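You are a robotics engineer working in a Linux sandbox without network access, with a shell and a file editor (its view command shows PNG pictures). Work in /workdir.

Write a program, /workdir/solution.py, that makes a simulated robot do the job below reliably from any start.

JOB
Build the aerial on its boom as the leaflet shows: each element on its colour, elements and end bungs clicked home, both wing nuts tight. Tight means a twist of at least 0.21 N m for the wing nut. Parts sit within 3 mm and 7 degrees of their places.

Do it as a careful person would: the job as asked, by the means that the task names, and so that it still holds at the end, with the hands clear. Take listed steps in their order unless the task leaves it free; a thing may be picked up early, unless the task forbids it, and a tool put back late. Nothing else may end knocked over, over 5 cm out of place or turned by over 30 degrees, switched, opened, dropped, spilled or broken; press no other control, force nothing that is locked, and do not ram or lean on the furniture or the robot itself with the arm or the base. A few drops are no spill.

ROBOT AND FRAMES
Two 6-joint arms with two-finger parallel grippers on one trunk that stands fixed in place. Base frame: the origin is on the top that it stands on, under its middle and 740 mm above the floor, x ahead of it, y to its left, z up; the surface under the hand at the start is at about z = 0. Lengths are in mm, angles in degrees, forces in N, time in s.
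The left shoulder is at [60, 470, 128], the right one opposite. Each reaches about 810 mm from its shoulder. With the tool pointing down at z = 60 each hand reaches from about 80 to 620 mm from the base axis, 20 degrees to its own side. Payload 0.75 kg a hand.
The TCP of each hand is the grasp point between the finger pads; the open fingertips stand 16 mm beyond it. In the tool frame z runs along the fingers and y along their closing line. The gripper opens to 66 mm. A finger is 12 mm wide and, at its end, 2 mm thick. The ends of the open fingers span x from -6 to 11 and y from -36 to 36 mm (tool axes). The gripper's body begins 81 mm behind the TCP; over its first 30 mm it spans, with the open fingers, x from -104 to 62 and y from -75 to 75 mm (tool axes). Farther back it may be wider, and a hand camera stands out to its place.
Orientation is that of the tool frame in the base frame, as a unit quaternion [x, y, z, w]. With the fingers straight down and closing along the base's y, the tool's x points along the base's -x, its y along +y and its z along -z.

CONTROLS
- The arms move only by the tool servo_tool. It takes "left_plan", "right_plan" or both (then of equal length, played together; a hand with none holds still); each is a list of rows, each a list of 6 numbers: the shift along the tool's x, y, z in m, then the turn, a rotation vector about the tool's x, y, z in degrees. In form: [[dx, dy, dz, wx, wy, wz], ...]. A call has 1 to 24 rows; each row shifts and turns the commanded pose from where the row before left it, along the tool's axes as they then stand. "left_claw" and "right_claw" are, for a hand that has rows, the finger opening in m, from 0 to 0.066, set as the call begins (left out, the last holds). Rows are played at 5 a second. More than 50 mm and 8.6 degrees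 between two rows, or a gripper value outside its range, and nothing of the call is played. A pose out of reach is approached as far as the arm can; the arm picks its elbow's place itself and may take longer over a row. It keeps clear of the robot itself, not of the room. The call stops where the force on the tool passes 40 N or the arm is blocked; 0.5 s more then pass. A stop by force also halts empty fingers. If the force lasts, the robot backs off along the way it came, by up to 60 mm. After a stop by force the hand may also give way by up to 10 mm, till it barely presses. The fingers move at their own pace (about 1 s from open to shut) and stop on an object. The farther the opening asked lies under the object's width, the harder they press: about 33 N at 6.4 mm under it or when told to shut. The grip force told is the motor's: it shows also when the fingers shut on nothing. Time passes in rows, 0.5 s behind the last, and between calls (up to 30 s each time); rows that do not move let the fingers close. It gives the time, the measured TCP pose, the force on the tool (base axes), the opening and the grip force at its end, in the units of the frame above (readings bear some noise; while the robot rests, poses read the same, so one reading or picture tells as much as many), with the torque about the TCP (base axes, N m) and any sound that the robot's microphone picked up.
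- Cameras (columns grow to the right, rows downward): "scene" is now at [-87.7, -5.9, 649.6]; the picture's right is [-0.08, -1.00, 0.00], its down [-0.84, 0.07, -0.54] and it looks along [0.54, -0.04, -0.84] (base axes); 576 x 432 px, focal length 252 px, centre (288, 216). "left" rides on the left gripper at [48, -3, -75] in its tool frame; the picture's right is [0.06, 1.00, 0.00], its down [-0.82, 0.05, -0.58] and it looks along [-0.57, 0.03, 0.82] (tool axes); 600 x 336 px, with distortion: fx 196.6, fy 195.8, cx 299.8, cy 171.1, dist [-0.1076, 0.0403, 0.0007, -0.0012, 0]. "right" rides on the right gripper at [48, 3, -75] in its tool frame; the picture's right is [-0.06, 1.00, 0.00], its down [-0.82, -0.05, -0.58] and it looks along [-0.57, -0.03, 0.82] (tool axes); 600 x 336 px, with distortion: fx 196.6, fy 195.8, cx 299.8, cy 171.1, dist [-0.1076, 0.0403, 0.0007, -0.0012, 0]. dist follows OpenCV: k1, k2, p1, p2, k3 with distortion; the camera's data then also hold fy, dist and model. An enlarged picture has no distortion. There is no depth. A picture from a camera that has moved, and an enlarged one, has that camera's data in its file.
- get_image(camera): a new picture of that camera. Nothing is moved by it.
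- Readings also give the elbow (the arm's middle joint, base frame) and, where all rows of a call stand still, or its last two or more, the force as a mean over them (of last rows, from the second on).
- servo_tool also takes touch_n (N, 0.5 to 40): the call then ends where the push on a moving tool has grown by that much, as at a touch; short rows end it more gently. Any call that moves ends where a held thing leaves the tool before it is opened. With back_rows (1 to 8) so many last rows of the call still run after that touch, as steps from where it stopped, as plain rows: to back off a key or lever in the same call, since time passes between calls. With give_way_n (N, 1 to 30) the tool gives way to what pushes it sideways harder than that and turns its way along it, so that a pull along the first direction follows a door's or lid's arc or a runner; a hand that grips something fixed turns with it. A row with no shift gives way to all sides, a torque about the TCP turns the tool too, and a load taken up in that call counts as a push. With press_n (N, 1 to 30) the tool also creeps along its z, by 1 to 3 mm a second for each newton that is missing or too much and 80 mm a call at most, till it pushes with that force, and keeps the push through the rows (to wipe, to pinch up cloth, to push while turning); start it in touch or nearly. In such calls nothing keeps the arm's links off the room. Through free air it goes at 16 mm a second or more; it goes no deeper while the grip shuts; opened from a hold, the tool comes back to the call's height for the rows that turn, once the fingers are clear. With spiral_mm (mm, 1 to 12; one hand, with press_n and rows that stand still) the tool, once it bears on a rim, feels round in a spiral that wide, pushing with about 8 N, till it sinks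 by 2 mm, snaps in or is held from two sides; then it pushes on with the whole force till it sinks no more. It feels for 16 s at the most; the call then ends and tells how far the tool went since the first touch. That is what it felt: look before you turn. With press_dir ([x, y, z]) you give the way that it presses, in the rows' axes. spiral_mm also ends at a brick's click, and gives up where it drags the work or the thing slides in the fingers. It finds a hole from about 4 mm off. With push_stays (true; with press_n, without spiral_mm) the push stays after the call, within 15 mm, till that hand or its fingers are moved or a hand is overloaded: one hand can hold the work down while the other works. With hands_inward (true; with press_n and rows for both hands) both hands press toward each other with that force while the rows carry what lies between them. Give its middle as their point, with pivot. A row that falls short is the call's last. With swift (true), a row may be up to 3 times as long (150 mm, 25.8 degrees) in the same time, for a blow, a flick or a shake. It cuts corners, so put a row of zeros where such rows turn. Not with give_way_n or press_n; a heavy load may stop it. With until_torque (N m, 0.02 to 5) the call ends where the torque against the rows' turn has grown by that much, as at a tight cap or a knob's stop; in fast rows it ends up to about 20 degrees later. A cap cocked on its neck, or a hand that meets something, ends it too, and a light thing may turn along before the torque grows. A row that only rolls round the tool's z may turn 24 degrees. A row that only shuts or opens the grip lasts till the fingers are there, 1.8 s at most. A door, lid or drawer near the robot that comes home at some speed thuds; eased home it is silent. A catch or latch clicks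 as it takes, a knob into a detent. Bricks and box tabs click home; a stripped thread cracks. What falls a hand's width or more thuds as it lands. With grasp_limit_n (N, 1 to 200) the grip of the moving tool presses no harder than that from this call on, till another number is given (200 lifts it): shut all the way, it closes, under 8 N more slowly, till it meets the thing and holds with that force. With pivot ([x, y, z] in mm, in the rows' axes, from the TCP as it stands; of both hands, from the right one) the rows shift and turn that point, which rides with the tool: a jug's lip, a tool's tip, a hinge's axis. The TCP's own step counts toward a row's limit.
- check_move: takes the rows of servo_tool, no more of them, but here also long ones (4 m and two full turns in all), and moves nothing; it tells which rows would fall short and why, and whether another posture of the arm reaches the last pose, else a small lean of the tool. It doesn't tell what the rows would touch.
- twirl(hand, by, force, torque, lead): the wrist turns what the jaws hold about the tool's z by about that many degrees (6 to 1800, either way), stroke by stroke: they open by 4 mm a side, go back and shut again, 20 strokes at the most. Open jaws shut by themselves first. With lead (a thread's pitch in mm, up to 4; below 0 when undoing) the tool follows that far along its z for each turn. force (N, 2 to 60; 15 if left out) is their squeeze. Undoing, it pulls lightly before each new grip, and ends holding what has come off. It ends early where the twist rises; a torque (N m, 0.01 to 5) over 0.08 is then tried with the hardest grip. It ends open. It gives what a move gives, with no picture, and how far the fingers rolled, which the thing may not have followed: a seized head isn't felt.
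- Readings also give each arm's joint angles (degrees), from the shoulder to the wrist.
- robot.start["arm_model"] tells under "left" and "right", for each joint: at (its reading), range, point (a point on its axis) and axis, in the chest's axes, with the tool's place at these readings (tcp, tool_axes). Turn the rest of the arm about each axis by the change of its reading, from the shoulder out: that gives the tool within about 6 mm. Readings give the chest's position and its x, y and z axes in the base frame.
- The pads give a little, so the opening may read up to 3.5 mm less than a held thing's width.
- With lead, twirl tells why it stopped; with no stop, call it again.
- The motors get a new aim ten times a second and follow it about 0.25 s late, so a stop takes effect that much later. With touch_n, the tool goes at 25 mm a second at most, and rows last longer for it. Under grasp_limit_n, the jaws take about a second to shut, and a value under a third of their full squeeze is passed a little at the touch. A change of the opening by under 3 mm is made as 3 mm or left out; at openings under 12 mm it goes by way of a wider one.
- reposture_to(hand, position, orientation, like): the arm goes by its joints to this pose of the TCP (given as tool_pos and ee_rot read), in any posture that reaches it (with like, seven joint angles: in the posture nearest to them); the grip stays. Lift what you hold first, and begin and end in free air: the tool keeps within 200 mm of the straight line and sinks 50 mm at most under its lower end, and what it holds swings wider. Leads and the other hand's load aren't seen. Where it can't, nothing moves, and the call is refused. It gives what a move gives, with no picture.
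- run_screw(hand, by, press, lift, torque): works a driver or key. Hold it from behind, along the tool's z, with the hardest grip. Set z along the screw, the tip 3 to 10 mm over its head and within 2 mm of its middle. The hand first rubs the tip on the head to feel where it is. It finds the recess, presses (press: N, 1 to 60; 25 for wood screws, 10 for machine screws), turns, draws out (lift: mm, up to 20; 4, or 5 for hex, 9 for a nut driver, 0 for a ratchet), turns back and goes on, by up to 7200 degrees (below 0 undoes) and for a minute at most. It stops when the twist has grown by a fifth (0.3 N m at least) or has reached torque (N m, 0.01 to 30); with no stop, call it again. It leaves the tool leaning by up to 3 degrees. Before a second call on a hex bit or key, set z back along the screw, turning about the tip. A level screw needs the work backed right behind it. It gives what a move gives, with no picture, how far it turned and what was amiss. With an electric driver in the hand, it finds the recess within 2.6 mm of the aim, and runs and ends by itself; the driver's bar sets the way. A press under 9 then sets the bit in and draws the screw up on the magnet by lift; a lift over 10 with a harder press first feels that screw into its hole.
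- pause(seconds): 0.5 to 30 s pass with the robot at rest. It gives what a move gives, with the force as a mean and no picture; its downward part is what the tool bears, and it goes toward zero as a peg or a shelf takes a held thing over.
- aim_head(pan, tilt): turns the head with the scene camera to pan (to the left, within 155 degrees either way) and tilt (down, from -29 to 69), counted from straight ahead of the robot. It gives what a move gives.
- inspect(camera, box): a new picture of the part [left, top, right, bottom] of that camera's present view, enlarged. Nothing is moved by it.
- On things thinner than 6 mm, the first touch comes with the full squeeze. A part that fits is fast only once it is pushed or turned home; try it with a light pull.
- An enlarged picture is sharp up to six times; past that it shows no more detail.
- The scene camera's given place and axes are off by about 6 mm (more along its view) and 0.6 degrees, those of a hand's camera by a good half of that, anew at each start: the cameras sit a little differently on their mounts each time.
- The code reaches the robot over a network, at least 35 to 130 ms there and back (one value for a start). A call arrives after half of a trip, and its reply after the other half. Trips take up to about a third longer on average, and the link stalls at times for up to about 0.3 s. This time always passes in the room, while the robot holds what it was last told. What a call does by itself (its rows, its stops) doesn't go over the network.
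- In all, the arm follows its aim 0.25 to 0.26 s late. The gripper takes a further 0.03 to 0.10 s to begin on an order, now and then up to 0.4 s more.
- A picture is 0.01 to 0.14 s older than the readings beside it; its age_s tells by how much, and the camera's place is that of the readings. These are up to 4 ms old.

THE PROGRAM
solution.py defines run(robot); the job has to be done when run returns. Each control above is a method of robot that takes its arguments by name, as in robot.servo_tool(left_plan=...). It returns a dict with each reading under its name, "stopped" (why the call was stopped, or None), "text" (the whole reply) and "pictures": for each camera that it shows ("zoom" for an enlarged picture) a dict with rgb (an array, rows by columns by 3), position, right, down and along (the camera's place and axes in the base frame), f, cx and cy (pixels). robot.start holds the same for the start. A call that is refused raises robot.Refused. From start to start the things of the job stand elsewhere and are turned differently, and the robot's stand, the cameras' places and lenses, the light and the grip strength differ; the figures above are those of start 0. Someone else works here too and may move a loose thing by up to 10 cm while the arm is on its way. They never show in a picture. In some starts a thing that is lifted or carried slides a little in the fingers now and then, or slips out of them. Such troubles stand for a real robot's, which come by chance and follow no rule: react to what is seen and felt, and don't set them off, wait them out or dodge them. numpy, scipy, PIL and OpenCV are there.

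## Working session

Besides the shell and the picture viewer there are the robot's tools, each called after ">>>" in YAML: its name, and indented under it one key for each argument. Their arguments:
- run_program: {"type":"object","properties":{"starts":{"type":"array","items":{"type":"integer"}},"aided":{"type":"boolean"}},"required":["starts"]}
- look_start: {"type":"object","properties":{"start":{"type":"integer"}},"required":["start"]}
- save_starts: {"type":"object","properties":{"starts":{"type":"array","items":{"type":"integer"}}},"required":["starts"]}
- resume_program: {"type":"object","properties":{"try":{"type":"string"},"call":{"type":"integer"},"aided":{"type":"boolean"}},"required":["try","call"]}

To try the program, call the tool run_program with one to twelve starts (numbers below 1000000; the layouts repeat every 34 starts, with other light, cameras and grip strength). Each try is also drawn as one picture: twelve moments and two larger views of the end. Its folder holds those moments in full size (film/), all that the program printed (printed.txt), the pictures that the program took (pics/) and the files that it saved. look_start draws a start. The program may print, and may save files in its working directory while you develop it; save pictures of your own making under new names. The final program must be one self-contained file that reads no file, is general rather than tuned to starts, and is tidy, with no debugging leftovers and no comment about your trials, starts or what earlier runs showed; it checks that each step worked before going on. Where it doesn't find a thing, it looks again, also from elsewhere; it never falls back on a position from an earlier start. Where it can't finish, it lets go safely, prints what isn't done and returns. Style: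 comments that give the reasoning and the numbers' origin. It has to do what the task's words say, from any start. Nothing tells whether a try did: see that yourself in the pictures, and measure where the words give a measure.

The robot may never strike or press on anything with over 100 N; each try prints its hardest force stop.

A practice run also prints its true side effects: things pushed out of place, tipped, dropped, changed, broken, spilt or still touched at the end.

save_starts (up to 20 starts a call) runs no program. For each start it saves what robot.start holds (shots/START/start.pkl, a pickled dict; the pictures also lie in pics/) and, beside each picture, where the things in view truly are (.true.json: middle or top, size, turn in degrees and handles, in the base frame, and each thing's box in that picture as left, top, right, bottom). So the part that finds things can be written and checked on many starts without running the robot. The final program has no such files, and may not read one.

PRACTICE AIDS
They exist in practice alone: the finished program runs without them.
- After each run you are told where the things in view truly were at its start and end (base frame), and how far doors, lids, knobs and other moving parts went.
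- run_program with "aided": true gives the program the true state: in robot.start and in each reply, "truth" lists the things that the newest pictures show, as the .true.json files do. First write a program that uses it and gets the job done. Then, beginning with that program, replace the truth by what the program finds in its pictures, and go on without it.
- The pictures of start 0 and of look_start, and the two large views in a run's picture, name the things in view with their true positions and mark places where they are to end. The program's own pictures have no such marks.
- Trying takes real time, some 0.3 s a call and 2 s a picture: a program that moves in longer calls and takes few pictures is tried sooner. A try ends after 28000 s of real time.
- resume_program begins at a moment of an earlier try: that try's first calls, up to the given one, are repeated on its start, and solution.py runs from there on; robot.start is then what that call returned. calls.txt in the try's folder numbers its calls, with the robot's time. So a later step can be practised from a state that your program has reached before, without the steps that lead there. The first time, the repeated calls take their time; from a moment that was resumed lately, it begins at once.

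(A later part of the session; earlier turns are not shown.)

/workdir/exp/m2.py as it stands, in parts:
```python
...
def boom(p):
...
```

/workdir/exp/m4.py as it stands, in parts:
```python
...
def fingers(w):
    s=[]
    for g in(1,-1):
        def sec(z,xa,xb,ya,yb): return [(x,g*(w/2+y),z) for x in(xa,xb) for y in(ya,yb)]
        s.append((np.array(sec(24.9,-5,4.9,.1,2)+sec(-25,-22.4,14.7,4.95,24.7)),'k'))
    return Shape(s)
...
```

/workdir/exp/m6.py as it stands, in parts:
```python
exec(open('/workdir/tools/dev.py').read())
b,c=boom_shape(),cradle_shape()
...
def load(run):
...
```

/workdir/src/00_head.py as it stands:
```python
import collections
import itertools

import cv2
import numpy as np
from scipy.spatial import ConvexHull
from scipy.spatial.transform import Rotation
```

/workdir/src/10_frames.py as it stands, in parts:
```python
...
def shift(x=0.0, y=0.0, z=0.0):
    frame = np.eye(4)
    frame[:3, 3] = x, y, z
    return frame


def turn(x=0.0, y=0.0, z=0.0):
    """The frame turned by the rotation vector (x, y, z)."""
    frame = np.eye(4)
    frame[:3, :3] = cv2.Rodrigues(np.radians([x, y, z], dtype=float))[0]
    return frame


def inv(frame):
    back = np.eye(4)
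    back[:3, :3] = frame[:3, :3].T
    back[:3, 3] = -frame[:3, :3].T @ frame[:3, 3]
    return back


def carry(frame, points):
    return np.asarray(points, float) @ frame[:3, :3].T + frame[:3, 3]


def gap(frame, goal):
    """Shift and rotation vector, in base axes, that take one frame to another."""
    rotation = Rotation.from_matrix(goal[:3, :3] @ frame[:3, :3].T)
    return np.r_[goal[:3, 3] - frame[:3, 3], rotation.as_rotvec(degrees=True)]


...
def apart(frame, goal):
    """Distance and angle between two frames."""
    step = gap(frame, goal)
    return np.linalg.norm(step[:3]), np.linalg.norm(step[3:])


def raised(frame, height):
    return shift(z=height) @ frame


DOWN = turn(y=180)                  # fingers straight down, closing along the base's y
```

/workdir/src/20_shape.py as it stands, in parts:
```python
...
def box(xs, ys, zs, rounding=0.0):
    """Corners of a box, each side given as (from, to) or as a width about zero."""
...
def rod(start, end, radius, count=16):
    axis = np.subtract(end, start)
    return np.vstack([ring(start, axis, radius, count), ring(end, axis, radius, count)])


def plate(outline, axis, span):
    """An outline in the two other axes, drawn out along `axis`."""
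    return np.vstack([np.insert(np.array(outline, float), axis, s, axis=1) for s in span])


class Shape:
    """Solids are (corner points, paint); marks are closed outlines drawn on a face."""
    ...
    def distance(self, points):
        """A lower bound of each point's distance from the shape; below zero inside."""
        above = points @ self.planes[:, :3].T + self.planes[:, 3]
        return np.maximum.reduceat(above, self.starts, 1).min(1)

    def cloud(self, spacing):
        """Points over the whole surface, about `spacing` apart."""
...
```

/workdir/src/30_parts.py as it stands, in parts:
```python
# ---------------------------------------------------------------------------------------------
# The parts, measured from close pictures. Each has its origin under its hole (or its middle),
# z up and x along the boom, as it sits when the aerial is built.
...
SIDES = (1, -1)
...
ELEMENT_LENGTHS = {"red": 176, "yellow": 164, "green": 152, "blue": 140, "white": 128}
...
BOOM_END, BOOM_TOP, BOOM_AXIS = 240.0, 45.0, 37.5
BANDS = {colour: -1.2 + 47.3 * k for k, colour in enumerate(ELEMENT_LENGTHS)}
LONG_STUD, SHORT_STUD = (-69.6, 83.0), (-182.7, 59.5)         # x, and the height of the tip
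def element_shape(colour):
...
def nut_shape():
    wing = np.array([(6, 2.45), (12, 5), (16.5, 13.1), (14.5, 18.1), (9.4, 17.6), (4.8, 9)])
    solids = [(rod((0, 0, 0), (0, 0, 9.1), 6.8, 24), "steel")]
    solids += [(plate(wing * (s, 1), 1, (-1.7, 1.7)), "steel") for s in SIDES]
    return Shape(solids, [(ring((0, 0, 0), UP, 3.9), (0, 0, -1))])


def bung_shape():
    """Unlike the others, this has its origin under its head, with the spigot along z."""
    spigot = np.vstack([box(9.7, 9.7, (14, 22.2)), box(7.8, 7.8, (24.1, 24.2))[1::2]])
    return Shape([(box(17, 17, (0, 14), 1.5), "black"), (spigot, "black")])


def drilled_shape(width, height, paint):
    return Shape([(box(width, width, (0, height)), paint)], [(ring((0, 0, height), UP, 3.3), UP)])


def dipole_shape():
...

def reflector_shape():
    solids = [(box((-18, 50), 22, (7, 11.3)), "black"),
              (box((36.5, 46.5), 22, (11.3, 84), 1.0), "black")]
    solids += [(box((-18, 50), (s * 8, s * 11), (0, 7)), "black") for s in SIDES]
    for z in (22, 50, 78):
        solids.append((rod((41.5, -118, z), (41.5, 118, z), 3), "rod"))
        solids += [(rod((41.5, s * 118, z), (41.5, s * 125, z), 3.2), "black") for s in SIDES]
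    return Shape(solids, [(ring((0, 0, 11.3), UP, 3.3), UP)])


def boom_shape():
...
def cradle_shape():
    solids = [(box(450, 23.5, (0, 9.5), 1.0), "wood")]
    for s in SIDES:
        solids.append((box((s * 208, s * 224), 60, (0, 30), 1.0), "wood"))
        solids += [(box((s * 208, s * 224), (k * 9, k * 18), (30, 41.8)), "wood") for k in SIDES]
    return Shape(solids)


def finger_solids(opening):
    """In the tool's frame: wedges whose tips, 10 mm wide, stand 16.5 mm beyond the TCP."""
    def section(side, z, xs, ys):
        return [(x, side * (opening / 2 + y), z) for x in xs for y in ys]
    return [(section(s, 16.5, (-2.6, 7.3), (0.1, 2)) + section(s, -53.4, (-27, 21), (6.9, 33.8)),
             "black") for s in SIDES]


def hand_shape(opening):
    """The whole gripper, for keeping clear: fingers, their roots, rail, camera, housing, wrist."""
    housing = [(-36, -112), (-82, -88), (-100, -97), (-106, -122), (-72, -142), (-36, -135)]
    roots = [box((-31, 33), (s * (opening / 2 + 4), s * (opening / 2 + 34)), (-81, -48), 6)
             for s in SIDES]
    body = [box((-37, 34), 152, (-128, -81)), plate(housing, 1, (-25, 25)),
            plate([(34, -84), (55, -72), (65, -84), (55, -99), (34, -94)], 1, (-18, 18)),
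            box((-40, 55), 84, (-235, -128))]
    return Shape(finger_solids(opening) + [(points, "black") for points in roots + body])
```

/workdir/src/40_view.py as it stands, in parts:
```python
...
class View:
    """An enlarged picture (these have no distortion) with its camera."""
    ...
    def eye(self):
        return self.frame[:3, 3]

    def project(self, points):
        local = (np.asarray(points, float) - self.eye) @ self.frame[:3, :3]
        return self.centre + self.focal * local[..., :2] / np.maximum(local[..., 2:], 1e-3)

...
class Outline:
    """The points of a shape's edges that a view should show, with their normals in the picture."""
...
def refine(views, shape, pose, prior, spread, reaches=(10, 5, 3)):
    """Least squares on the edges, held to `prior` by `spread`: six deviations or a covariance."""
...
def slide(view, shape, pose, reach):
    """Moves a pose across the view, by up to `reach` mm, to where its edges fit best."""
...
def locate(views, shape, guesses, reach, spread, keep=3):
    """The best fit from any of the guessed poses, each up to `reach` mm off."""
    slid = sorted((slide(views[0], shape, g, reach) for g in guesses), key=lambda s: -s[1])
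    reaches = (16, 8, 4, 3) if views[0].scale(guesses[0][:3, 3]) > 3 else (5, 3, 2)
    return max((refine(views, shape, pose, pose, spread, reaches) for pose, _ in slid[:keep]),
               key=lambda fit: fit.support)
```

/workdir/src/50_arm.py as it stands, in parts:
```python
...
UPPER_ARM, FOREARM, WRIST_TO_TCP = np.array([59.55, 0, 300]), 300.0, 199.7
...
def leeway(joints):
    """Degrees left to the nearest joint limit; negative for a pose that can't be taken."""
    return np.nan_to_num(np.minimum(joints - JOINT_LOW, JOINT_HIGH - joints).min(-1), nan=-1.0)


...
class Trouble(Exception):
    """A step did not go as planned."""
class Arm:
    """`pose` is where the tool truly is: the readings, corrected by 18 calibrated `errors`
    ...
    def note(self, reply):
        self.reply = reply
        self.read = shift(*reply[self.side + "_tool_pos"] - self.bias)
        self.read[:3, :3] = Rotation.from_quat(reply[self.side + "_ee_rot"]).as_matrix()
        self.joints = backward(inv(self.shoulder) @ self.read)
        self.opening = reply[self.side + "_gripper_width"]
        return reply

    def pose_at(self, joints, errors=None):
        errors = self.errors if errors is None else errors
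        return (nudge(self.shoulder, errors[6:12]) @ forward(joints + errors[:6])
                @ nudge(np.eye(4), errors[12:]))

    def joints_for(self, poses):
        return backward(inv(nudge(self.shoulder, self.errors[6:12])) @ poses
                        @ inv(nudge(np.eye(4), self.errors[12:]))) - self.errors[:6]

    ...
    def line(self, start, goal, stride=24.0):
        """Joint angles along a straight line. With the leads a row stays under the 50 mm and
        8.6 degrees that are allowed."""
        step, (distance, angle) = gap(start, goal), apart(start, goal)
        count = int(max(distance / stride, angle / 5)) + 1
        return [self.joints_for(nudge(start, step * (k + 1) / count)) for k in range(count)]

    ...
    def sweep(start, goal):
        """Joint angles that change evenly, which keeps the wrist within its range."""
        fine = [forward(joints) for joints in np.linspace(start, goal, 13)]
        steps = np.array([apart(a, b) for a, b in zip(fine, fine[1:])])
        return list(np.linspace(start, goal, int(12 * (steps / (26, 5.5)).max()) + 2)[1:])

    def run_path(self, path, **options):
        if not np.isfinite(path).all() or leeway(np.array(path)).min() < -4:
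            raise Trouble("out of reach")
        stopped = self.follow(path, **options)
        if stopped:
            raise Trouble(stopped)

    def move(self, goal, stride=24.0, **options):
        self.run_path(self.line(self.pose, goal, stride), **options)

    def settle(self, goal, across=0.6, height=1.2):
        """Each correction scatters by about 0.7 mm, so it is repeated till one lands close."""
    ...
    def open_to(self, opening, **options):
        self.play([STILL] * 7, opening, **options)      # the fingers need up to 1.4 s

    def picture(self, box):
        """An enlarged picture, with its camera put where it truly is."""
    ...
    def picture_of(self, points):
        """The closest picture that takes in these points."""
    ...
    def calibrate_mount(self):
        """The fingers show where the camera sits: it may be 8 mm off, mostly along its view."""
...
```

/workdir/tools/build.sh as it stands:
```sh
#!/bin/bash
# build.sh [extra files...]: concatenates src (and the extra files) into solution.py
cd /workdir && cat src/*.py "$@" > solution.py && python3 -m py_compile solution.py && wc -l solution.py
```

```bash
cd /workdir && python3 - <<'EOF'
s=open('src/30_parts.py').read()
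i=s.index('def hand_shape')
s=s[:i]+'''@functools.cache
def hand_shape(opening):
    """The whole gripper, for keeping clear. All but the fingers has 4 mm added, as a small error
    of tilt counts for more back there."""
    root = [(-34, -58), (-27, -42), (29, -42), (36, -58), (26, -81), (-26, -81)]
    housing = [(-36, -108), (-83, -84), (-104, -94), (-110, -122), (-72, -146), (-36, -139)]
    camera = [(34, -80), (55, -68), (69, -84), (55, -103), (34, -98)]
    body = [plate(root, 1, (s * (opening / 2 + 3), s * (opening / 2 + 36))) for s in SIDES]
    body += [box((-40, 37), 158, (-132, -77)), plate(housing, 1, (-28, 28)),
             plate(camera, 1, (-20, 20)), box((-44, 58), 90, (-240, -128))]
    return Shape(finger_solids(opening) + [(points, "black") for points in body])


def leaflet_shape():
    """A folded card that stands on the table, its front toward -x."""
    return Shape([(plate([(-96, 0), (96, 0), (0, 265)], 1, (-210, 210)), "white")])


# A hold is the tool's pose in the part's frame, and the width that the fingers close on.
# `use` is "mount" for the hold that fits the part, "move" for one that turns it over or hands
# it on, and "free" for one that only gets it out of a tight place.
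Hold = collections.namedtuple("Hold", "tool width use")
FINGERTIPS = (2.3, 0, 16.5)         # the middle between their ends, in the tool's frame
X, Y, Z = np.eye(3)


def holds(tips, closing, approach, width, use="move"):
    """Both ways round of a hold whose fingertips end at `tips`."""
    approach = approach / np.linalg.norm(approach)
    for across in (closing, -closing):
        tool = shift(*tips)
        tool[:3, :3] = np.column_stack([np.cross(across, approach), across, approach])
        yield Hold(tool @ inv(shift(*FINGERTIPS)), width, use)


class Kind:
    """What parts of one sort share. `folds` is how many turns about z look alike, and `rests`
    are the turns that put each stable face down."""

    def __init__(self, shape, folds=1, rests=((0, 0, 0),), hold_lists=(), spacing=3.0):
        self.shape, self.cloud = shape, shape.cloud(spacing)
        self.alike = [turn(z=360 * k / folds) for k in range(folds)]
        self.holds = list(itertools.chain(*hold_lists))
        self.rests = []
        for rest in (turn(*angles) @ shift(*-shape.middle) for angles in rests):
            self.rests.append(raised(rest, -carry(rest, shape.corners)[:, 2].min()))


# A part is turned over by a slanted hold: taken with the hand leaning 45 degrees one way, it is
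# put down with the hand leaning 45 degrees the other. Fingertips end 2 mm or more off the table.
def element_kind(colour):
    hold_lists = [holds((0, 0, 12), X, -Z, 18, "mount"),
                  holds((2.5, 0, 2), Y, -X - Z, 22), holds((-5, 0, 5.5), Y, -X, 22),
                  holds((-2, 0, 8), Y, Z - X, 22)]
    for along in (34, -34, 52, -52):
        hold_lists += [holds((-6.5, along, 18.6), Z, -X, 6, "free"),
                       holds((0, along, 11), X, -Z, 6, "free")]
    return Kind(element_shape(colour), 2, [(0, 0, 0), (0, -90, 0), (180, 0, 0)], hold_lists)


def nut_kind():
    return Kind(nut_shape(), 2, [(0, 0, 0), (90, 0, 0)],
                [holds((0, 0, 6), X, -Z, 33, "mount"),
                 holds((0, -2, 10), X, -Y - Z, 33), holds((0, -4.8, 13), X, -Y, 33)])


def bung_kind():
    return Kind(bung_shape(), 4, [(0, 0, 0), (90, 0, 0)],
                [holds((0, -5.5, 7), X, -Y, 17, "mount"),
                 holds((0, -2, 5.5), X, -Y - Z, 17), holds((0, 0, 3), X, -Z, 17)])


def drilled_kind(width, height, paint):
    return Kind(drilled_shape(width, height, paint), 4, [(0, 0, 0)],
                [holds((0, 0, 6), X, -Z, width, "mount")])


def dipole_kind():
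    return Kind(dipole_shape(), 2, hold_lists=[holds((0, 0, 4), Y, -Z, 44, "mount")])


def reflector_kind():
    return Kind(reflector_shape(), hold_lists=[holds((41.5, 0, 62), X, -Z, 10, "mount")])


class Thing:
    def __init__(self, name, kind, pose=None):
        self.name, self.kind, self.shape, self.pose = name, kind, kind.shape, pose
        self.mounted = False

    @property
    def middle(self):
        return carry(self.pose, self.shape.middle)
'''
open('src/30_parts.py','w').write(s)
s=open('src/00_head.py').read().replace("import itertools","import functools\nimport itertools").replace("import ConvexHull","import ConvexHull, cKDTree"); open('src/00_head.py','w').write(s)
EOF
cat > src/60_plan.py <<'EOF'


# ---------------------------------------------------------------------------------------------
# Planning: keeping clear of things, and the chain of holds that brings a part to its place
# ---------------------------------------------------------------------------------------------

LOOK_BACK = 45.0        # a part is looked at from this far back along the fingers
PLAY = 14.0             # the fingers open this much wider than what they take

# The robot's own feet and the post of its head, from the scene picture.
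ROBOT_FEET = Shape([(rod((0, 0, 0), (0, 0, 30), 55), "black"),
                    (rod((0, 0, 0), (-60, 0, 400), 40), "black")]
                   + [(solid, "black") for y in (470, -470) for solid in (
                       rod((60, y, 0), (60, y, 22), 112), rod((60, y, 0), (60, y, 170), 85),
                       box((-150, 60), (y - 60, y + 60), (0, 80)))])
FEET_CLOUD = ROBOT_FEET.cloud(8.0)


class Obstacles:
    """The surfaces of some things and of the robot's feet, as points."""

    def __init__(self, things):
        clouds = [carry(thing.pose, thing.kind.cloud) for thing in things if thing.pose is not None]
        self.points = np.vstack(clouds + [FEET_CLOUD])
        self.tree = cKDTree(self.points)

    def clear(self, shape, pose, margin, floor=0.0):
        """Whether a shape keeps `margin` from all of them, and stays over the height `floor`."""
        corners = carry(pose, shape.corners)
        if corners[:, 2].min() < floor:
            return False
        near = self.points[((self.points > corners.min(0) - margin)
                            & (self.points < corners.max(0) + margin)).all(1)]
        near = carry(inv(pose), near)
        near = near[((near > shape.low - margin) & (near < shape.high + margin)).all(1)]
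        return len(near) == 0 or shape.distance(near).min() >= margin

    def arm_clear(self, arm, tool, opening, margin, floor=0.0):
        """The same for a hand and its forearm, which is taken as 45 mm in radius."""
        joints = arm.joints_for(tool)
        if leeway(joints) < 0 or not self.clear(hand_shape(round(opening)), tool, margin, floor):
            return False
        elbow = carry(arm.shoulder @ turn(z=joints[0]) @ turn(y=joints[1]), UPPER_ARM)
        wrist = carry(tool, (0, 0, -WRIST_TO_TCP))
        return self.tree.query(np.linspace(wrist, elbow, 8)[:6])[0].min() > 45 + margin

    def can_take(self, arm, tool, hold, margin):
        """Whether the open hand can come in along its fingers to this pose."""
        return all(self.arm_clear(arm, tool @ shift(z=-back), hold.width + PLAY, margin, -3.0)
                   for back in (0, 15, 30, LOOK_BACK))

    def way_out(self, arm, tool, part, grip, opening):
        """The shortest way to lift a part: straight up, or first sideways from under the boom.

        Gives the shifts of the tool at which that way turns, or None."""
        def free(step):
            moved = shift(*step) @ tool
            return (self.clear(part.shape, moved @ grip, 2.0, -9.0)
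                    and self.arm_clear(arm, moved, opening, 1.0, -9.0))

        def free_between(start, end):
            count = int(np.linalg.norm(end - start) / 8) + 2
            return all(map(free, np.linspace(start, end, count)[::-1]))

        # Raised by 8 mm, a rod that lay on the cradle's rail is midway between it and the boom.
        low, high = 8 * Z, 60 * Z
        if free_between(low, high):
            return [high]
        for reach, angle in itertools.product(range(20, 161, 20), range(0, 360, 30)):
            aside = carry(turn(z=angle), reach * X)
            if free_between(aside + low, aside + high) and free_between(low, aside + low):
                return [low, aside + low, aside + high]
        return None


Move = collections.namedtuple("Move", "arm hold taken put")


class Route:
    """Finds the next move of a part: the arm, the hold, the part's pose as that hold sees it,
    and where on the table to put it down again (None if it can be mounted straight away)."""

    def __init__(self, arms, part, obstacles, margin):
        self.arms, self.part, self.obstacles, self.margin = arms, part, obstacles, margin
        self.grips = list(itertools.product(arms, part.kind.holds))
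        self.known = {}

    def lay_out(self, goal):
        """Places to put the part down, on the middle of the table, the handiest first."""
        grid = np.array(list(itertools.product(range(110, 531, 30), range(-560, 341, 30), [10.0])))
        room = self.obstacles.tree.query(grid)[0]
        cost = (np.linalg.norm(grid - self.part.middle, axis=1)
                + 0.5 * np.linalg.norm(grid - goal[:3, 3], axis=1) - 4 * np.minimum(room, 90))
        turned = np.array([turn(z=yaw) @ rest for yaw in range(0, 360, 30)
                           for rest in self.part.kind.rests[:2]])
        spots = [shift(*grid[k, :2]) for k in np.argsort(cost) if room[k] > 35]
        self.places = (np.array(spots)[:, None] @ turned).reshape(-1, 4, 4)

    def reach(self, number):
        """For each place, and each way round of the part, whether this grip is handy there."""
        if number not in self.known:
            arm, hold = self.grips[number]
            tools = self.places[:, None] @ (np.array(self.part.kind.alike) @ hold.tool)
            handy = tools[..., 2, 2] < -0.6
            handy[handy] = leeway(arm.joints_for(tools[handy])) > 10
            self.known[number] = handy
        return self.known[number]

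    def pose_for(self, number, k):
        """The part's pose at place k as this grip sees it; None if something is in the way."""
        arm, hold = self.grips[number]
        for way in np.flatnonzero(self.reach(number)[k]):
            pose = self.places[k] @ self.part.kind.alike[way]
            if self.obstacles.can_take(arm, pose @ hold.tool, hold, self.margin + 4):
                return pose
            self.reach(number)[k, way] = False
        return None

    def meeting(self, number, onward):
        """Where this grip can put the part down for one of the grips `onward` to take it."""
        either = np.any([self.reach(other).any(1) for other in onward], 0)
        for k in np.flatnonzero(self.reach(number).any(1) & either)[:300]:
            if all(self.obstacles.clear(self.part.shape, raised(self.places[k], z), 15, -1)
                   for z in (0, 20, 40)):
                pose = self.pose_for(number, k)
                if pose is not None and any(self.pose_for(o, k) is not None for o in onward):
                    return pose
        return None

    def takings(self):
        """The grips that can take the part where it lies, the least strained first."""
        found = []
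        for (number, (arm, hold)), way in itertools.product(enumerate(self.grips),
                                                           self.part.kind.alike):
            tool = self.part.pose @ way @ hold.tool
            if tool[2, 2] < -0.6 and self.obstacles.can_take(arm, tool, hold, self.margin):
                ease = min(leeway(arm.joints_for(tool)), 25) - 100 * (hold.use == "free")
                found.append((-ease, number, self.part.pose @ way))
        return [taking[1:] for taking in sorted(found, key=lambda taking: taking[0])]

    def next_move(self, goal, can_mount):
        """Searches back from the grips that can mount the part, one putting-down at a time."""
        takings = self.takings()
        onward = [number for number, (arm, hold) in enumerate(self.grips)
                  if hold.use == "mount" and can_mount(arm, hold)]

        def liftable(number, pose):
            arm, hold = self.grips[number]
            return self.obstacles.way_out(arm, pose @ hold.tool, self.part, inv(hold.tool),
                                          hold.width) is not None

        for number, pose in takings:
            if number in onward and liftable(number, pose):
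                return Move(*self.grips[number], pose, None)
        self.lay_out(goal)
        reached = set(onward)
        while takings and onward:
            for number, pose in takings:
                put = self.meeting(number, onward)
                if put is not None and liftable(number, pose):
                    return Move(*self.grips[number], pose, put)
            onward = [number for number, (_, hold) in enumerate(self.grips)
                      if hold.use != "free" and number not in reached
                      and self.meeting(number, onward) is not None]
            reached.update(onward)
        return None
EOF
cat > exp/truth.py <<'EOF'

np.set_printoptions(precision=2, suppress=True, linewidth=200)
def make_things():
    K={c:element_kind(c) for c in ELEMENT_LENGTHS}
    nut,bung=nut_kind(),bung_kind()
    T=[Thing(c+' element',k) for c,k in K.items()]
    T+=[Thing('bung 1',bung),Thing('bung 2',bung),Thing('nut 1',nut),Thing('nut 2',nut),Thing('dipole',dipole_kind()),Thing('block',drilled_kind(26,16.7,'brass')),Thing('cover',drilled_kind(41,21.8,'orange')),Thing('reflector',reflector_kind()),
        Thing('boom',Kind(boom_shape())),Thing('cradle',Kind(cradle_shape())),Thing('leaflet',Kind(leaflet_shape(),spacing=8.))]
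    return {t.name:t for t in T}
def truth_guesses(things,truth):
    """name -> candidate poses"""
    G={}; n={'wing nut':0,'black end bung':0}
    for t in truth:
        nm=t['name']; at=shift(*t['centre'][:2]); yaw=t['yaw']
        if nm in n: n[nm]+=1; key=('nut %d' if 'nut' in nm else 'bung %d')%n[nm]
        else: key={'loop dipole':'dipole','brass matching block':'block','orange rain cover':'cover','three-rod reflector':'reflector','aerial boom':'boom'}.get(nm,nm)
        if key not in things: continue
        R=things[key].kind.rests
        if key=='boom': G['boom']=G['cradle']=[at@turn(z=yaw)]
        elif key=='leaflet': G[key]=[at@turn(z=yaw+90)]
        elif 'element' in key: G[key]=[at@turn(z=yaw+a)@R[1 if t['tilt']>45 else 0] for a in(0,180,90,270)]
        elif 'nut' in key: G[key]=[at@turn(z=yaw+a)@R[1 if t['tilt']>45 else 0] for a in(0,180,90,270)]
        elif 'bung' in key: G[key]=[at@turn(z=yaw)@R[0 if t['tilt']>135 else 1]]
        else: G[key]=[at@turn(z=yaw)@R[0]]
    return G
EOF
cat > exp/p1.py <<'EOF'
exec(open('/workdir/tools/dev.py').read()); exec(open('/workdir/exp/truth.py').read())
class R: pass
things=make_things()
for st in (1,6,15,16,17,19):
    r=R(); r.start=pickle.load(open(f'/workdir/shots/{st}/start.pkl','rb')); arms=[Arm(r,s) for s in('left','right')]
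    G=truth_guesses(things,json.load(open(f'/workdir/shots/{st}/pics/000_scene.true.json'))['things'])
    for k,g in G.items(): things[k].pose=g[0]
    B=things['boom'].pose
    goals={'bung 1':B@shift(254,0,37.5)@turn(y=-90),'bung 2':B@shift(-254,0,37.5)@turn(y=90)}
    for c,x in BANDS.items(): goals[c+' element']=B@shift(x,0,36)
    goals['dipole']=B@shift(LONG_STUD[0],0,36); goals['block']=B@shift(LONG_STUD[0],0,49.5); goals['cover']=B@shift(LONG_STUD[0],0,49.5); goals['reflector']=B@shift(SHORT_STUD[0],0,38)
    goals['nut 1']=B@shift(LONG_STUD[0],0,72); goals['nut 2']=B@shift(SHORT_STUD[0],0,50)
    for name,goal in goals.items():
        p=things[name]; out=[]
        for it in range(5):
            t=time.time(); ob=Obstacles([x for x in things.values() if x is not p])
            def can(arm,hold): return any((goal@w@hold.tool)[2,2]<-.9 and ob.arm_clear(arm,raised(goal@w@hold.tool,z),hold.width,-5) for w in p.kind.alike for z in (0,))
            m=Route(arms,p,ob,5).next_move(goal,can) or Route(arms,p,ob,2).next_move(goal,can)
            if m is None: out.append('NONE %.1fs'%(time.time()-t)); break
            out.append('%s h%d %s %.1fs'%(m.arm.side,[h is m.hold for h in p.kind.holds].index(True),'mount' if m.put is None else m.put[:2,3].round(),time.time()-t))
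            if m.put is None: break
            p.pose=m.put
        print(st,name,out); p.pose=goal
EOF
python3 exp/p1.py
```

```text
1 bung 1 ['left h2 [128. 100.] 0.2s', 'right h1 mount 0.1s']
1 bung 2 ['left h2 [270. 124.] 0.2s', 'left h1 mount 0.1s']
1 red element ['right h2 [ 320. -500.] 0.2s', 'right h0 mount 0.1s']
1 yellow element ['right h2 [ 500. -260.] 0.2s', 'right h0 mount 0.2s']
1 green element ['NONE 0.1s']
1 blue element ['right h3 [ 110. -230.] 0.2s', 'right h0 mount 0.2s']
1 white element ['left h2 [170. -20.] 0.2s', 'right h0 mount 0.3s']
1 dipole ['left h0 mount 0.1s']
1 block ['NONE 0.0s']
1 cover ['NONE 0.1s']
1 reflector ['left h0 mount 0.1s']
1 nut 1 ['right h2 [200. -80.] 0.1s', 'left h0 mount 0.1s']
1 nut 2 ['NONE 0.1s']
6 bung 1 ['left h2 [160. -86.] 0.2s', 'right h0 mount 0.1s']
6 bung 2 ['right h2 [266. -60.] 0.2s', 'left h1 mount 0.1s']
6 red element ['right h3 [ 290. -440.] 0.1s', 'right h0 mount 0.2s']
6 yellow element ['right h4 [ 506. -370.] 0.4s', 'right h2 [ 500. -380.] 0.2s', 'right h0 mount 0.2s']
6 green element ['right h4 [ 500. -308.] 0.4s', 'right h2 [ 500. -320.] 0.2s', 'right h0 mount 0.2s']
6 blue element ['right h5 [ 510. -554.] 0.4s', 'right h3 [ 500. -560.] 0.1s', 'right h0 mount 0.2s']
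6 white element ['right h2 [ 170. -260.] 0.1s', 'right h0 mount 0.1s']
6 dipole ['left h0 [260.  70.] 0.1s', 'right h0 mount 0.1s']
6 block ['right h0 mount 0.1s']
6 cover ['NONE 0.1s']
6 reflector ['left h0 mount 0.0s']
6 nut 1 ['right h4 [ 225. -312.] 0.3s', 'right h2 [ 230. -320.] 0.1s', 'right h0 mount 0.1s']
6 nut 2 ['NONE 0.1s']
15 bung 1 ['right h2 [ 116. -130.] 0.2s', 'right h1 mount 0.1s']
15 bung 2 ['left h3 [180.  94.] 0.2s', 'left h0 mount 0.1s']
15 red element ['left h2 [140. 100.] 0.4s', 'left h0 mount 0.2s']
15 yellow element ['right h4 [ 326. -370.] 1.4s', 'right h2 [ 320. -380.] 0.2s', 'right h0 mount 0.2s']
15 green element ['right h4 [ 374. -310.] 2.1s', 'right h2 [ 380. -320.] 0.2s', 'right h0 mount 0.1s']
15 blue element ['right h5 [ 182. -230.] 1.2s', 'right h2 [ 170. -230.] 0.2s', 'right h0 mount 0.2s']
15 white element ['right h2 [ 260. -410.] 0.1s', 'right h0 mount 0.2s']
15 dipole ['left h0 mount 0.1s']
15 block ['right h0 mount 0.2s']
15 cover ['NONE 0.1s']
15 reflector ['left h0 mount 0.0s']
15 nut 1 ['right h5 [ 380. -311.] 1.4s', 'right h2 [ 380. -320.] 0.1s', 'right h0 mount 0.1s']
15 nut 2 ['NONE 0.1s']
16 bung 1 ['left h2 [260.  58.] 0.2s', 'right h0 mount 0.1s']
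16 bung 2 ['right h2 [194. -10.] 0.2s', 'left h0 mount 0.1s']
16 red element ['right h2 [ 440. -500.] 0.1s', 'right h0 mount 0.1s']
16 yellow element ['right h0 mount 0.2s']
16 green element ['right h4 [ 536. -280.] 0.4s', 'right h2 [ 530. -290.] 0.2s', 'right h0 mount 0.2s']
16 blue element ['right h6 [ 260. -488.] 0.4s', 'right h3 [ 260. -500.] 0.1s', 'right h0 mount 0.1s']
16 white element ['right h2 [ 440. -380.] 0.2s', 'right h0 mount 0.2s']
16 dipole ['left h0 mount 0.1s']
16 block ['left h0 mount 0.1s']
16 cover ['right h0 [200. -80.] 0.1s', 'left h0 mount 0.1s']
16 reflector ['left h0 mount 0.0s']
16 nut 1 ['NONE 0.0s']
16 nut 2 ['NONE 0.1s']
17 bung 1 ['right h2 [ 300. -116.] 0.2s', 'right h0 mount 0.1s']
17 bung 2 ['left h2 [240. -26.] 0.3s', 'left h0 mount 0.1s']
17 red element ['right h2 [ 320. -500.] 0.1s', 'right h0 mount 0.2s']
17 yellow element ['right h4 [ 470. -398.] 0.6s', 'right h2 [ 470. -410.] 0.1s', 'right h0 mount 0.1s']
17 green element ['right h4 [ 506. -340.] 1.0s', 'right h2 [ 500. -350.] 0.2s', 'right h0 mount 0.2s']
17 blue element ['right h4 [ 360. -554.] 0.5s', 'right h2 [ 350. -560.] 0.2s', 'right h0 mount 0.1s']
17 white element ['NONE 0.1s']
17 dipole ['left h0 [170. 100.] 0.1s', 'right h0 mount 0.1s']
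17 block ['right h0 mount 0.1s']
17 cover ['right h0 mount 0.1s']
17 reflector ['left h0 mount 0.0s']
17 nut 1 ['right h2 [ 170. -110.] 0.1s', 'right h0 mount 0.1s']
17 nut 2 ['NONE 0.1s']
19 bung 1 ['left h2 [300.   4.] 0.2s', 'right h1 mount 0.1s']
19 bung 2 ['right h3 [266. -60.] 0.2s', 'left h1 mount 0.1s']
19 red element ['right h3 [ 380. -560.] 0.1s', 'right h0 mount 0.2s']
19 yellow element ['right h2 [ 260. -350.] 0.2s', 'right h0 mount 0.1s']
19 green element ['right h4 [ 326. -460.] 0.3s', 'right h2 [ 320. -470.] 0.1s', 'right h0 mount 0.1s']
19 blue element ['right h5 [ 540. -554.] 0.3s', 'right h3 [ 530. -560.] 0.1s', 'right h0 mount 0.1s']
19 white element ['right h6 [ 260. -428.] 0.3s', 'right h3 [ 260. -440.] 0.1s', 'right h0 mount 0.1s']
19 dipole ['left h0 [260.  40.] 0.1s', 'right h0 mount 0.1s']
19 block ['right h0 mount 0.1s']
19 cover ['left h0 [260.  70.] 0.1s', 'right h0 mount 0.2s']
19 reflector ['left h0 mount 0.0s']
19 nut 1 ['NONE 0.1s']
19 nut 2 ['NONE 0.1s']
```

```bash
cd /workdir
python3 - <<'EOF'
s=open('src/30_parts.py').read()
i=s.index('def holds('); j=s.index('class Kind')
s=s[:i]+'''def holds(tips, closing, approach, width, use="move", leans=()):
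    """Both ways round of a hold whose fingertips end at `tips`. Leant about the closing line,
    it also reaches parts that lie far out or under something."""
    approach = approach / np.linalg.norm(approach)
    for across, lean in itertools.product((closing, -closing), (0, *leans)):
        tool = shift(*tips)
        tool[:3, :3] = np.column_stack([np.cross(across, approach), across, approach])
        tool = tool @ turn(*lean * Y * (across @ closing)) @ inv(shift(*FINGERTIPS))
        yield Hold(tool, width, "free" if lean else use)


'''+s[j:]
i=s.index('def element_kind'); j=s.index('class Thing')
s=s[:i]+'''LEANS = (18, -18, 32, -32)


def element_kind(colour):
    hold_lists = [holds((0, 0, 12), X, -Z, 18, "mount", LEANS),
                  holds((2.5, 0, 2), Y, -X - Z, 22), holds((-5, 0, 5.5), Y, -X, 22, leans=LEANS),
                  holds((-2, 0, 8), Y, Z - X, 22)]
    for along in (34, -34, 52, -52):
        hold_lists += [holds((-6, along, 18.6), Z, -X, 6, "free", (20, -20)),
                       holds((0, along, 11), X, -Z, 6, "free")]
    return Kind(element_shape(colour), 2, [(0, 0, 0), (0, -90, 0), (180, 0, 0)], hold_lists)


def nut_kind():
    return Kind(nut_shape(), 2, [(0, 0, 0), (90, 0, 0)],
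                [holds((0, 0, 6), X, -Z, 33, "mount", LEANS), holds((0, -2, 10), X, -Y - Z, 33),
                 holds((0, -4, 13), X, -Y, 33, leans=LEANS)])


def bung_kind():
    return Kind(bung_shape(), 4, [(0, 0, 0), (90, 0, 0)],
                [holds((0, -5, 7), X, -Y, 17, "mount", LEANS), holds((0, -2, 5.5), X, -Y - Z, 17),
                 holds((0, 0, 3.5), X, -Z, 17, leans=LEANS)])


def drilled_kind(width, height, paint):
    return Kind(drilled_shape(width, height, paint), 4, [(0, 0, 0)],
                [holds((0, 0, 6), X, -Z, width, "mount", LEANS)])


def dipole_kind():
    return Kind(dipole_shape(), 2, hold_lists=[holds((0, 0, 4), Y, -Z, 44, "mount", (18, -18)),
                                               holds((0, 0, 5), X, -Z, 44, "free", LEANS)])


def reflector_kind():
    return Kind(reflector_shape(), hold_lists=[holds((41.5, 0, 62), X, -Z, 10, "mount", LEANS)])


'''+s[j:]
open('src/30_parts.py','w').write(s)
EOF
cat > src/70_bench.py <<'EOF'


# ---------------------------------------------------------------------------------------------
# The bench: what lies where, and how a hand looks at, takes and carries it
# ---------------------------------------------------------------------------------------------

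def cross_matrix(v):
    return np.cross(np.eye(3), v)


def local_spread(pose, deviations):
    """Six deviations along and about a pose's own axes, as a covariance in base axes."""
    axes = np.kron(np.eye(2), pose[:3, :3])
    return axes @ np.diag(np.square(deviations)) @ axes.T


class Bench:
    def __init__(self, robot, things):
        self.robot, self.things = robot, things
        self.arms = [Arm(robot, side) for side in ("left", "right")]
        self.boom, self.cradle = things["boom"], things["cradle"]

    def obstacles(self, *but):
        held = [arm.held for arm in self.arms]
        return Obstacles([t for t in self.things.values() if t not in but and t not in held])

    # --- moving about ---

    def travel(self, arm, goal, margins=(18, 10, 4), **options):
        """Goes up, over and down to `goal`, no higher than it must: what slips then falls less."""
        obstacles, start = self.obstacles(), arm.pose

        def over(pose, height):
            """The pose at a height, drawn toward the shoulder if it is out of reach there."""
            inward = (arm.shoulder - pose)[:3, 3] * (1, 1, 0)
            for share in np.arange(0, 0.3, 0.02):
                via = raised(shift(*share * inward) @ pose, max(0, height - pose[2, 3]))
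                if leeway(arm.joints_for(via)) > -2:
                    break
            return via

        def free(tool, margin):
            return (obstacles.arm_clear(arm, tool, max(arm.opening, options.get("opening", 0)),
                                        margin, margin, strict=False)
                    and (arm.held is None
                         or obstacles.clear(arm.held.shape, tool @ arm.grip, margin, margin)))

        for margin, height in itertools.product(margins, range(60, 341, 35)):
            first, last = over(start, height), over(goal, height)
            ends = arm.joints_for(first), arm.joints_for(last)
            if np.isfinite(ends).all():
                across = arm.sweep(*ends)
                if all(free(arm.pose_at(joints), margin)
                       for joints in np.linspace(*ends, 2 * len(across) + 1)):
                    path = arm.line(start, first) + across + arm.line(last, goal)
                    return arm.run_path(path, **options)
        raise Trouble("no clear way for the %s hand" % arm.side)

    def park(self, arm):
        """Out of the other arm's way and of the scene camera's view."""
        parked = shift(250, 470 * arm.sign, 300) @ DOWN
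        if apart(arm.pose, parked)[0] > 40:
            self.travel(arm, parked)

    def call_on(self, arm):
        for other in self.arms:
            if other is not arm:
                self.park(other)
        arm.note(self.robot.pause(seconds=0.5))

    # --- looking with a hand ---

    def view_of(self, arm, points):
        view = arm.picture_of(points)
        view.fingers = (hand_shape(round(arm.opening)), view.tool, 1.0)
        return view

    def hide_behind(self, view, arm, *but):
        """Tells a view what may stand in front of the things it is to find."""
        view.blockers = [(Shape(finger_solids(arm.opening)), view.tool, 1.5)]
        for thing in self.things.values():
            pose = view.tool @ arm.grip if thing is arm.held else thing.pose
            if thing not in but and pose is not None:
                distance = thing.shape.distance(carry(inv(pose), [view.eye, view.tool[:3, 3]]))
                if distance.min() < 150:
                    view.blockers.append((thing.shape, pose, 0.5 if thing.mounted else 1.5))

    def calibrate(self, arm):
        """Finds the arm's errors from views of the boom, which stays the frame of reference.

        One wrist joint is usually off by 3 to 5 degrees and the shoulder by up to 10 mm; once
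        these are known, the readings hold to about 1 mm and 0.3 degrees."""
        stiffness = np.diag(1 / np.square([1, 1, 1, 3, 3, 3, 5, 5, 4, .4, .4, .1, 1, 1, 1, .3, .3, .3]))
        stand = Shape([(solid, "") for thing in (self.boom, self.cradle)
                       for solid in thing.shape.solids])

        def rates(joints):
            pose = arm.pose_at(joints)
            return np.array([gap(pose, arm.pose_at(joints, arm.errors + 0.01 * step)) / 0.01
                             for step in np.eye(18)]).T

        def measure(view, search):
            """The tool's true pose as this view tells it, and the weight of that."""
            view.tool = arm.pose_at(view.joints)
            view.frame = view.tool @ arm.mount
            self.hide_behind(view, arm, self.boom, self.cradle)
            about = shift(*view.tool[:3, 3])
            if search:
                fit = locate([view], stand, [about @ turn(z=yaw) @ inv(about) @ self.boom.pose
                                             for yaw in np.arange(-6, 6.1, 1.5)],
                             20, (10, 10, 10, 3, 3, 3))
            else:
                fit = refine([view], stand, self.boom.pose, self.boom.pose, (4, 4, 4, 1, 1, 1))
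            lever = np.eye(6)
            lever[:3, 3:] = -np.radians(cross_matrix(carry(fit.pose, stand.middle) - about[:3, 3]))
            scatter = np.linalg.inv(lever.T @ fit.weight @ lever + 1e-6 * np.eye(6))
            weight = np.linalg.inv(scatter + np.diag([.4, .4, .4, .15, .15, .15]) ** 2)
            return view.joints, self.boom.pose @ inv(fit.pose) @ view.tool, weight * (fit.support > 0.4)

        def solve(sightings):
            for round_ in range(6):
                normal, pull = stiffness.copy(), -stiffness @ arm.errors
                for joints, tool, weight in sightings:
                    miss, rate = gap(arm.pose_at(joints), tool), rates(joints)
                    weight = weight / (1 + (round_ > 0) * miss @ weight @ miss / 15)
                    normal += rate.T @ weight @ rate
                    pull += rate.T @ weight @ miss
                arm.errors = arm.errors + np.linalg.solve(normal, pull)

        self.call_on(arm)
        obstacles, stations = self.obstacles(), []
        for x, yaw, lean in itertools.product(range(-220, 221, 55), range(0, 360, 45), (0, 35, -35)):
            tool = self.boom.pose @ shift(x, 0, BOOM_TOP) @ turn(z=yaw) @ DOWN @ turn(y=lean)
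            tool = tool @ shift(-15, 0, -85)
            joints = arm.joints_for(tool)
            if leeway(joints) > 8 and obstacles.arm_clear(arm, tool, 66, 25, 70):
                stations.append((tool, rates(joints) / np.array([[1, 1, 1, .3, .3, .3]]).T))
        known, views, sightings = stiffness.copy(), [], []
        for count in range(7):
            # Each next station is the one that tells most about what is still unknown.
            tool, rate = max(stations, key=lambda s: np.linalg.slogdet(known + s[1].T @ s[1])[1])
            known += rate.T @ rate
            self.travel(arm, tool, margins=(25, 18))
            if count == 0:
                arm.calibrate_mount()
            views.append(arm.picture((130, 10, 470, 200)))
            sightings.append(measure(views[-1], True))
            solve(sightings)
        sightings = [measure(view, False) for view in views]
        solve(sightings)
        print('calib', arm.side, arm.errors, [gap(arm.pose_at(j), t).round(1) for j, t, w in sightings], [bool(w.any()) for j,t,w in sightings]) #DBG
        if sum(weight.any() for _, _, weight in sightings) < 4:
            raise Trouble("the %s hand can't make out the boom" % arm.side)

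    def spot(self, arm, part, reach=12.0, guesses=None):
        """Finds a part on the table in this hand's picture. Gives the fit, and keeps it if good."""
        view = self.view_of(arm, carry(part.pose, box(*zip(np.maximum(part.shape.low, -45) - reach,
                                                          np.minimum(part.shape.high, 90) + reach))))
        self.hide_behind(view, arm, part)
        fit = locate([view], part.shape, guesses or [part.pose], reach, (6, 6, 2, 1.5, 1.5, 6))
        debug_view(view, [(part.shape, fit.pose)], 'spot %s %.2f' % (part.name, fit.support)); print('  spot', part.name, round(fit.support, 2), gap(part.pose, fit.pose)) #DBG
        if fit.support > 0.35:
            part.pose = fit.pose
        return fit

    def check_grip(self, arm, view=None):
        """Finds the held part in the fingers. They centre and square it; else it may slide."""
        part = arm.held
        view = view or self.view_of(arm, carry(arm.pose, box(70, 70, (-25, 45))))
        self.hide_behind(view, arm, part)
        pose = view.tool @ arm.grip
        fit = refine([view], part.shape, pose, pose, local_spread(view.tool, (3, 1, 3, 1.5, 4, 1.5)),
                     (20, 10, 5, 3))
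        debug_view(view, [(part.shape, fit.pose)], 'grip %s %.2f' % (part.name, fit.support)); print('  grip', part.name, round(fit.support, 2), gap(arm.grip, inv(view.tool) @ fit.pose), arm.opening) #DBG
        if fit.support > 0.3:
            arm.grip = inv(view.tool) @ fit.pose
        return fit

    # --- taking and putting down ---

    def take(self, move, part):
        arm, hold = move.arm, move.hold
        way = inv(part.pose) @ move.taken @ hold.tool
        self.call_on(arm)
        self.travel(arm, part.pose @ way @ shift(z=-LOOK_BACK), opening=hold.width + PLAY)
        for back in (20, 0):
            if self.spot(arm, part, 12 if back else 4).support < 0.35:
                raise Trouble("the %s is not where it was" % part.name)
            goal = part.pose @ way @ shift(z=-back)
            arm.move(goal, 8.0)
            arm.settle(goal, 1.5 if back else 0.8, 3.0 if back else 1.0)
        arm.open_to(0)
        print('  closed', arm.opening, hold.width, gap(goal, arm.pose)) #DBG
        if not hold.width - 5 < arm.opening < hold.width + 3:
            arm.open_to(hold.width + PLAY)
            arm.move(arm.pose @ shift(z=-LOOK_BACK))
            raise Trouble("the fingers missed the %s" % part.name)
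        tool, obstacles = arm.pose, self.obstacles(part)
        arm.held, arm.grip = part, inv(way)
        for step in obstacles.way_out(arm, tool, part, arm.grip, hold.width) or [60 * Z]:
            arm.move(shift(*step) @ tool, 10.0)
        self.check_grip(arm)

    def let_go(self, arm, back=LOOK_BACK):
        part, arm.held = arm.held, None
        part.pose = arm.pose @ arm.grip
        arm.open_to(arm.opening + PLAY)
        arm.move(arm.pose @ shift(z=-back), 10.0)

    def put_down(self, arm, place):
        part = arm.held
        self.travel(arm, raised(place, 45) @ inv(arm.grip))
        self.check_grip(arm)
        tool = place @ inv(arm.grip)
        lowest = carry(tool, hand_shape(round(arm.opening)).corners)[:, 2].min()
        tool = raised(tool, max(0.5, 0.5 - lowest))
        arm.move(tool, 8.0)
        arm.settle(tool, 2.0, 1.2)
        self.let_go(arm)
        part.pose = place
        self.spot(arm, part)
EOF
python3 - <<'EOF'
s=open('/workdir/src/60_plan.py').read()
s=s.replace("def arm_clear(self, arm, tool, opening, margin, floor=0.0):","def arm_clear(self, arm, tool, opening, margin, floor=0.0, strict=True):")
s=s.replace("if leeway(joints) < 0 or not self.clear(hand_shape(round(opening)), tool, margin, floor):\n            return False","if strict and leeway(joints) < 0:\n            return False\n        if not self.clear(hand_shape(round(opening)), tool, margin, floor):\n            return False")
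open('/workdir/src/60_plan.py','w').write(s)
EOF
cat > exp/dbg.py <<'EOF'

import os
np.set_printoptions(precision=2, suppress=True, linewidth=200)
_dbg=[0]
def debug_view(view,items,label):
    im=view.rgb.copy()
    for n,(shape,pose) in enumerate(items):
        for u in Outline(view,shape,pose,spacing=4,limit=1500).pixels:
            x,y=np.round(u).astype(int); im[y,x]=[(0,255,0),(255,0,255),(0,255,255),(255,255,0)][n%4]
    _dbg[0]+=1; cv2.putText(im,'%d %s'%(_dbg[0],label),(3,14),0,.5,(255,255,0),1)
    cv2.imwrite('v%03d.jpg'%_dbg[0],im[...,::-1],[1,88]); print('[v%d]'%_dbg[0],end='')
EOF
cat > exp/e9.py <<'EOF'

def setup(robot):
    things=make_things(); tr=robot.start['truth']; G=truth_guesses(things,tr['things'] if isinstance(tr,dict) else tr)
    for k,g in G.items(): things[k].pose=g[0]
    b=Bench(robot,things)
    for a in b.arms: a.note(robot.pause(seconds=.5)); b.park(a)
    cam=View(robot.get_image(camera='scene')['pictures']['scene'])
    for k,g in G.items():
        if len(g)>1:
            u=cam.project(g[0][:3,3]); v=View(robot.inspect(camera='scene',box=[int(x) for x in np.r_[u-(48,36),u+(48,36)]])['pictures']['zoom'])
            fits=[locate([v],things[k].shape,[x],25,(10,10,2,2,2,3)) for x in g]; i=int(np.argmax([f.support for f in fits])); things[k].pose=g[i]; print(k,i,np.array([f.support for f in fits]))
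    for a in b.arms: b.calibrate(a)
    return b
def goals_of(B):
    goals={'bung 1':B@shift(254,0,37.5)@turn(y=-90),'bung 2':B@shift(-254,0,37.5)@turn(y=90)}
    for c,x in BANDS.items(): goals[c+' element']=B@shift(x,0,36)
    goals['dipole']=B@shift(LONG_STUD[0],0,36); goals['block']=B@shift(LONG_STUD[0],0,49.5); goals['cover']=B@shift(LONG_STUD[0],0,49.5); goals['reflector']=B@shift(SHORT_STUD[0],0,38)
    goals['nut 1']=B@shift(LONG_STUD[0],0,72); goals['nut 2']=B@shift(SHORT_STUD[0],0,50)
    return goals
def fetch(b,name,goal,take=True):
    p=b.things[name]
    for it in range(5):
        ob=b.obstacles(p)
        def can(arm,hold): return any((goal@w@hold.tool)[2,2]<-.9 and leeway(arm.joints_for(raised(goal@w@hold.tool,40)))>3 for w in p.kind.alike)
        m=Route(b.arms,p,ob,5).next_move(goal,can) or Route(b.arms,p,ob,2).next_move(goal,can)
        if m is None: raise Trouble('no route')
        print(name,m.arm.side,[h is m.hold for h in p.kind.holds].index(True),m.hold.use,'mount' if m.put is None else m.put[:2,3].round())
        if m.put is None and not take: return
        b.take(m,p)
        if m.put is None: return m.arm,m.hold
        b.put_down(m.arm,m.put)
EOF
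cat > exp/e10.py <<'EOF'
def run(robot):
    b=setup(robot); goals=goals_of(b.boom.pose)
    for name in ('bung 1','red element','nut 2','white element'):
        try: fetch(b,name,goals[name],False)
        except Trouble as e: print('TROUBLE',name,e)
EOF
tools/build.sh exp/dbg.py exp/truth.py exp/e9.py exp/e10.py
```

```text
1205 solution.py
```

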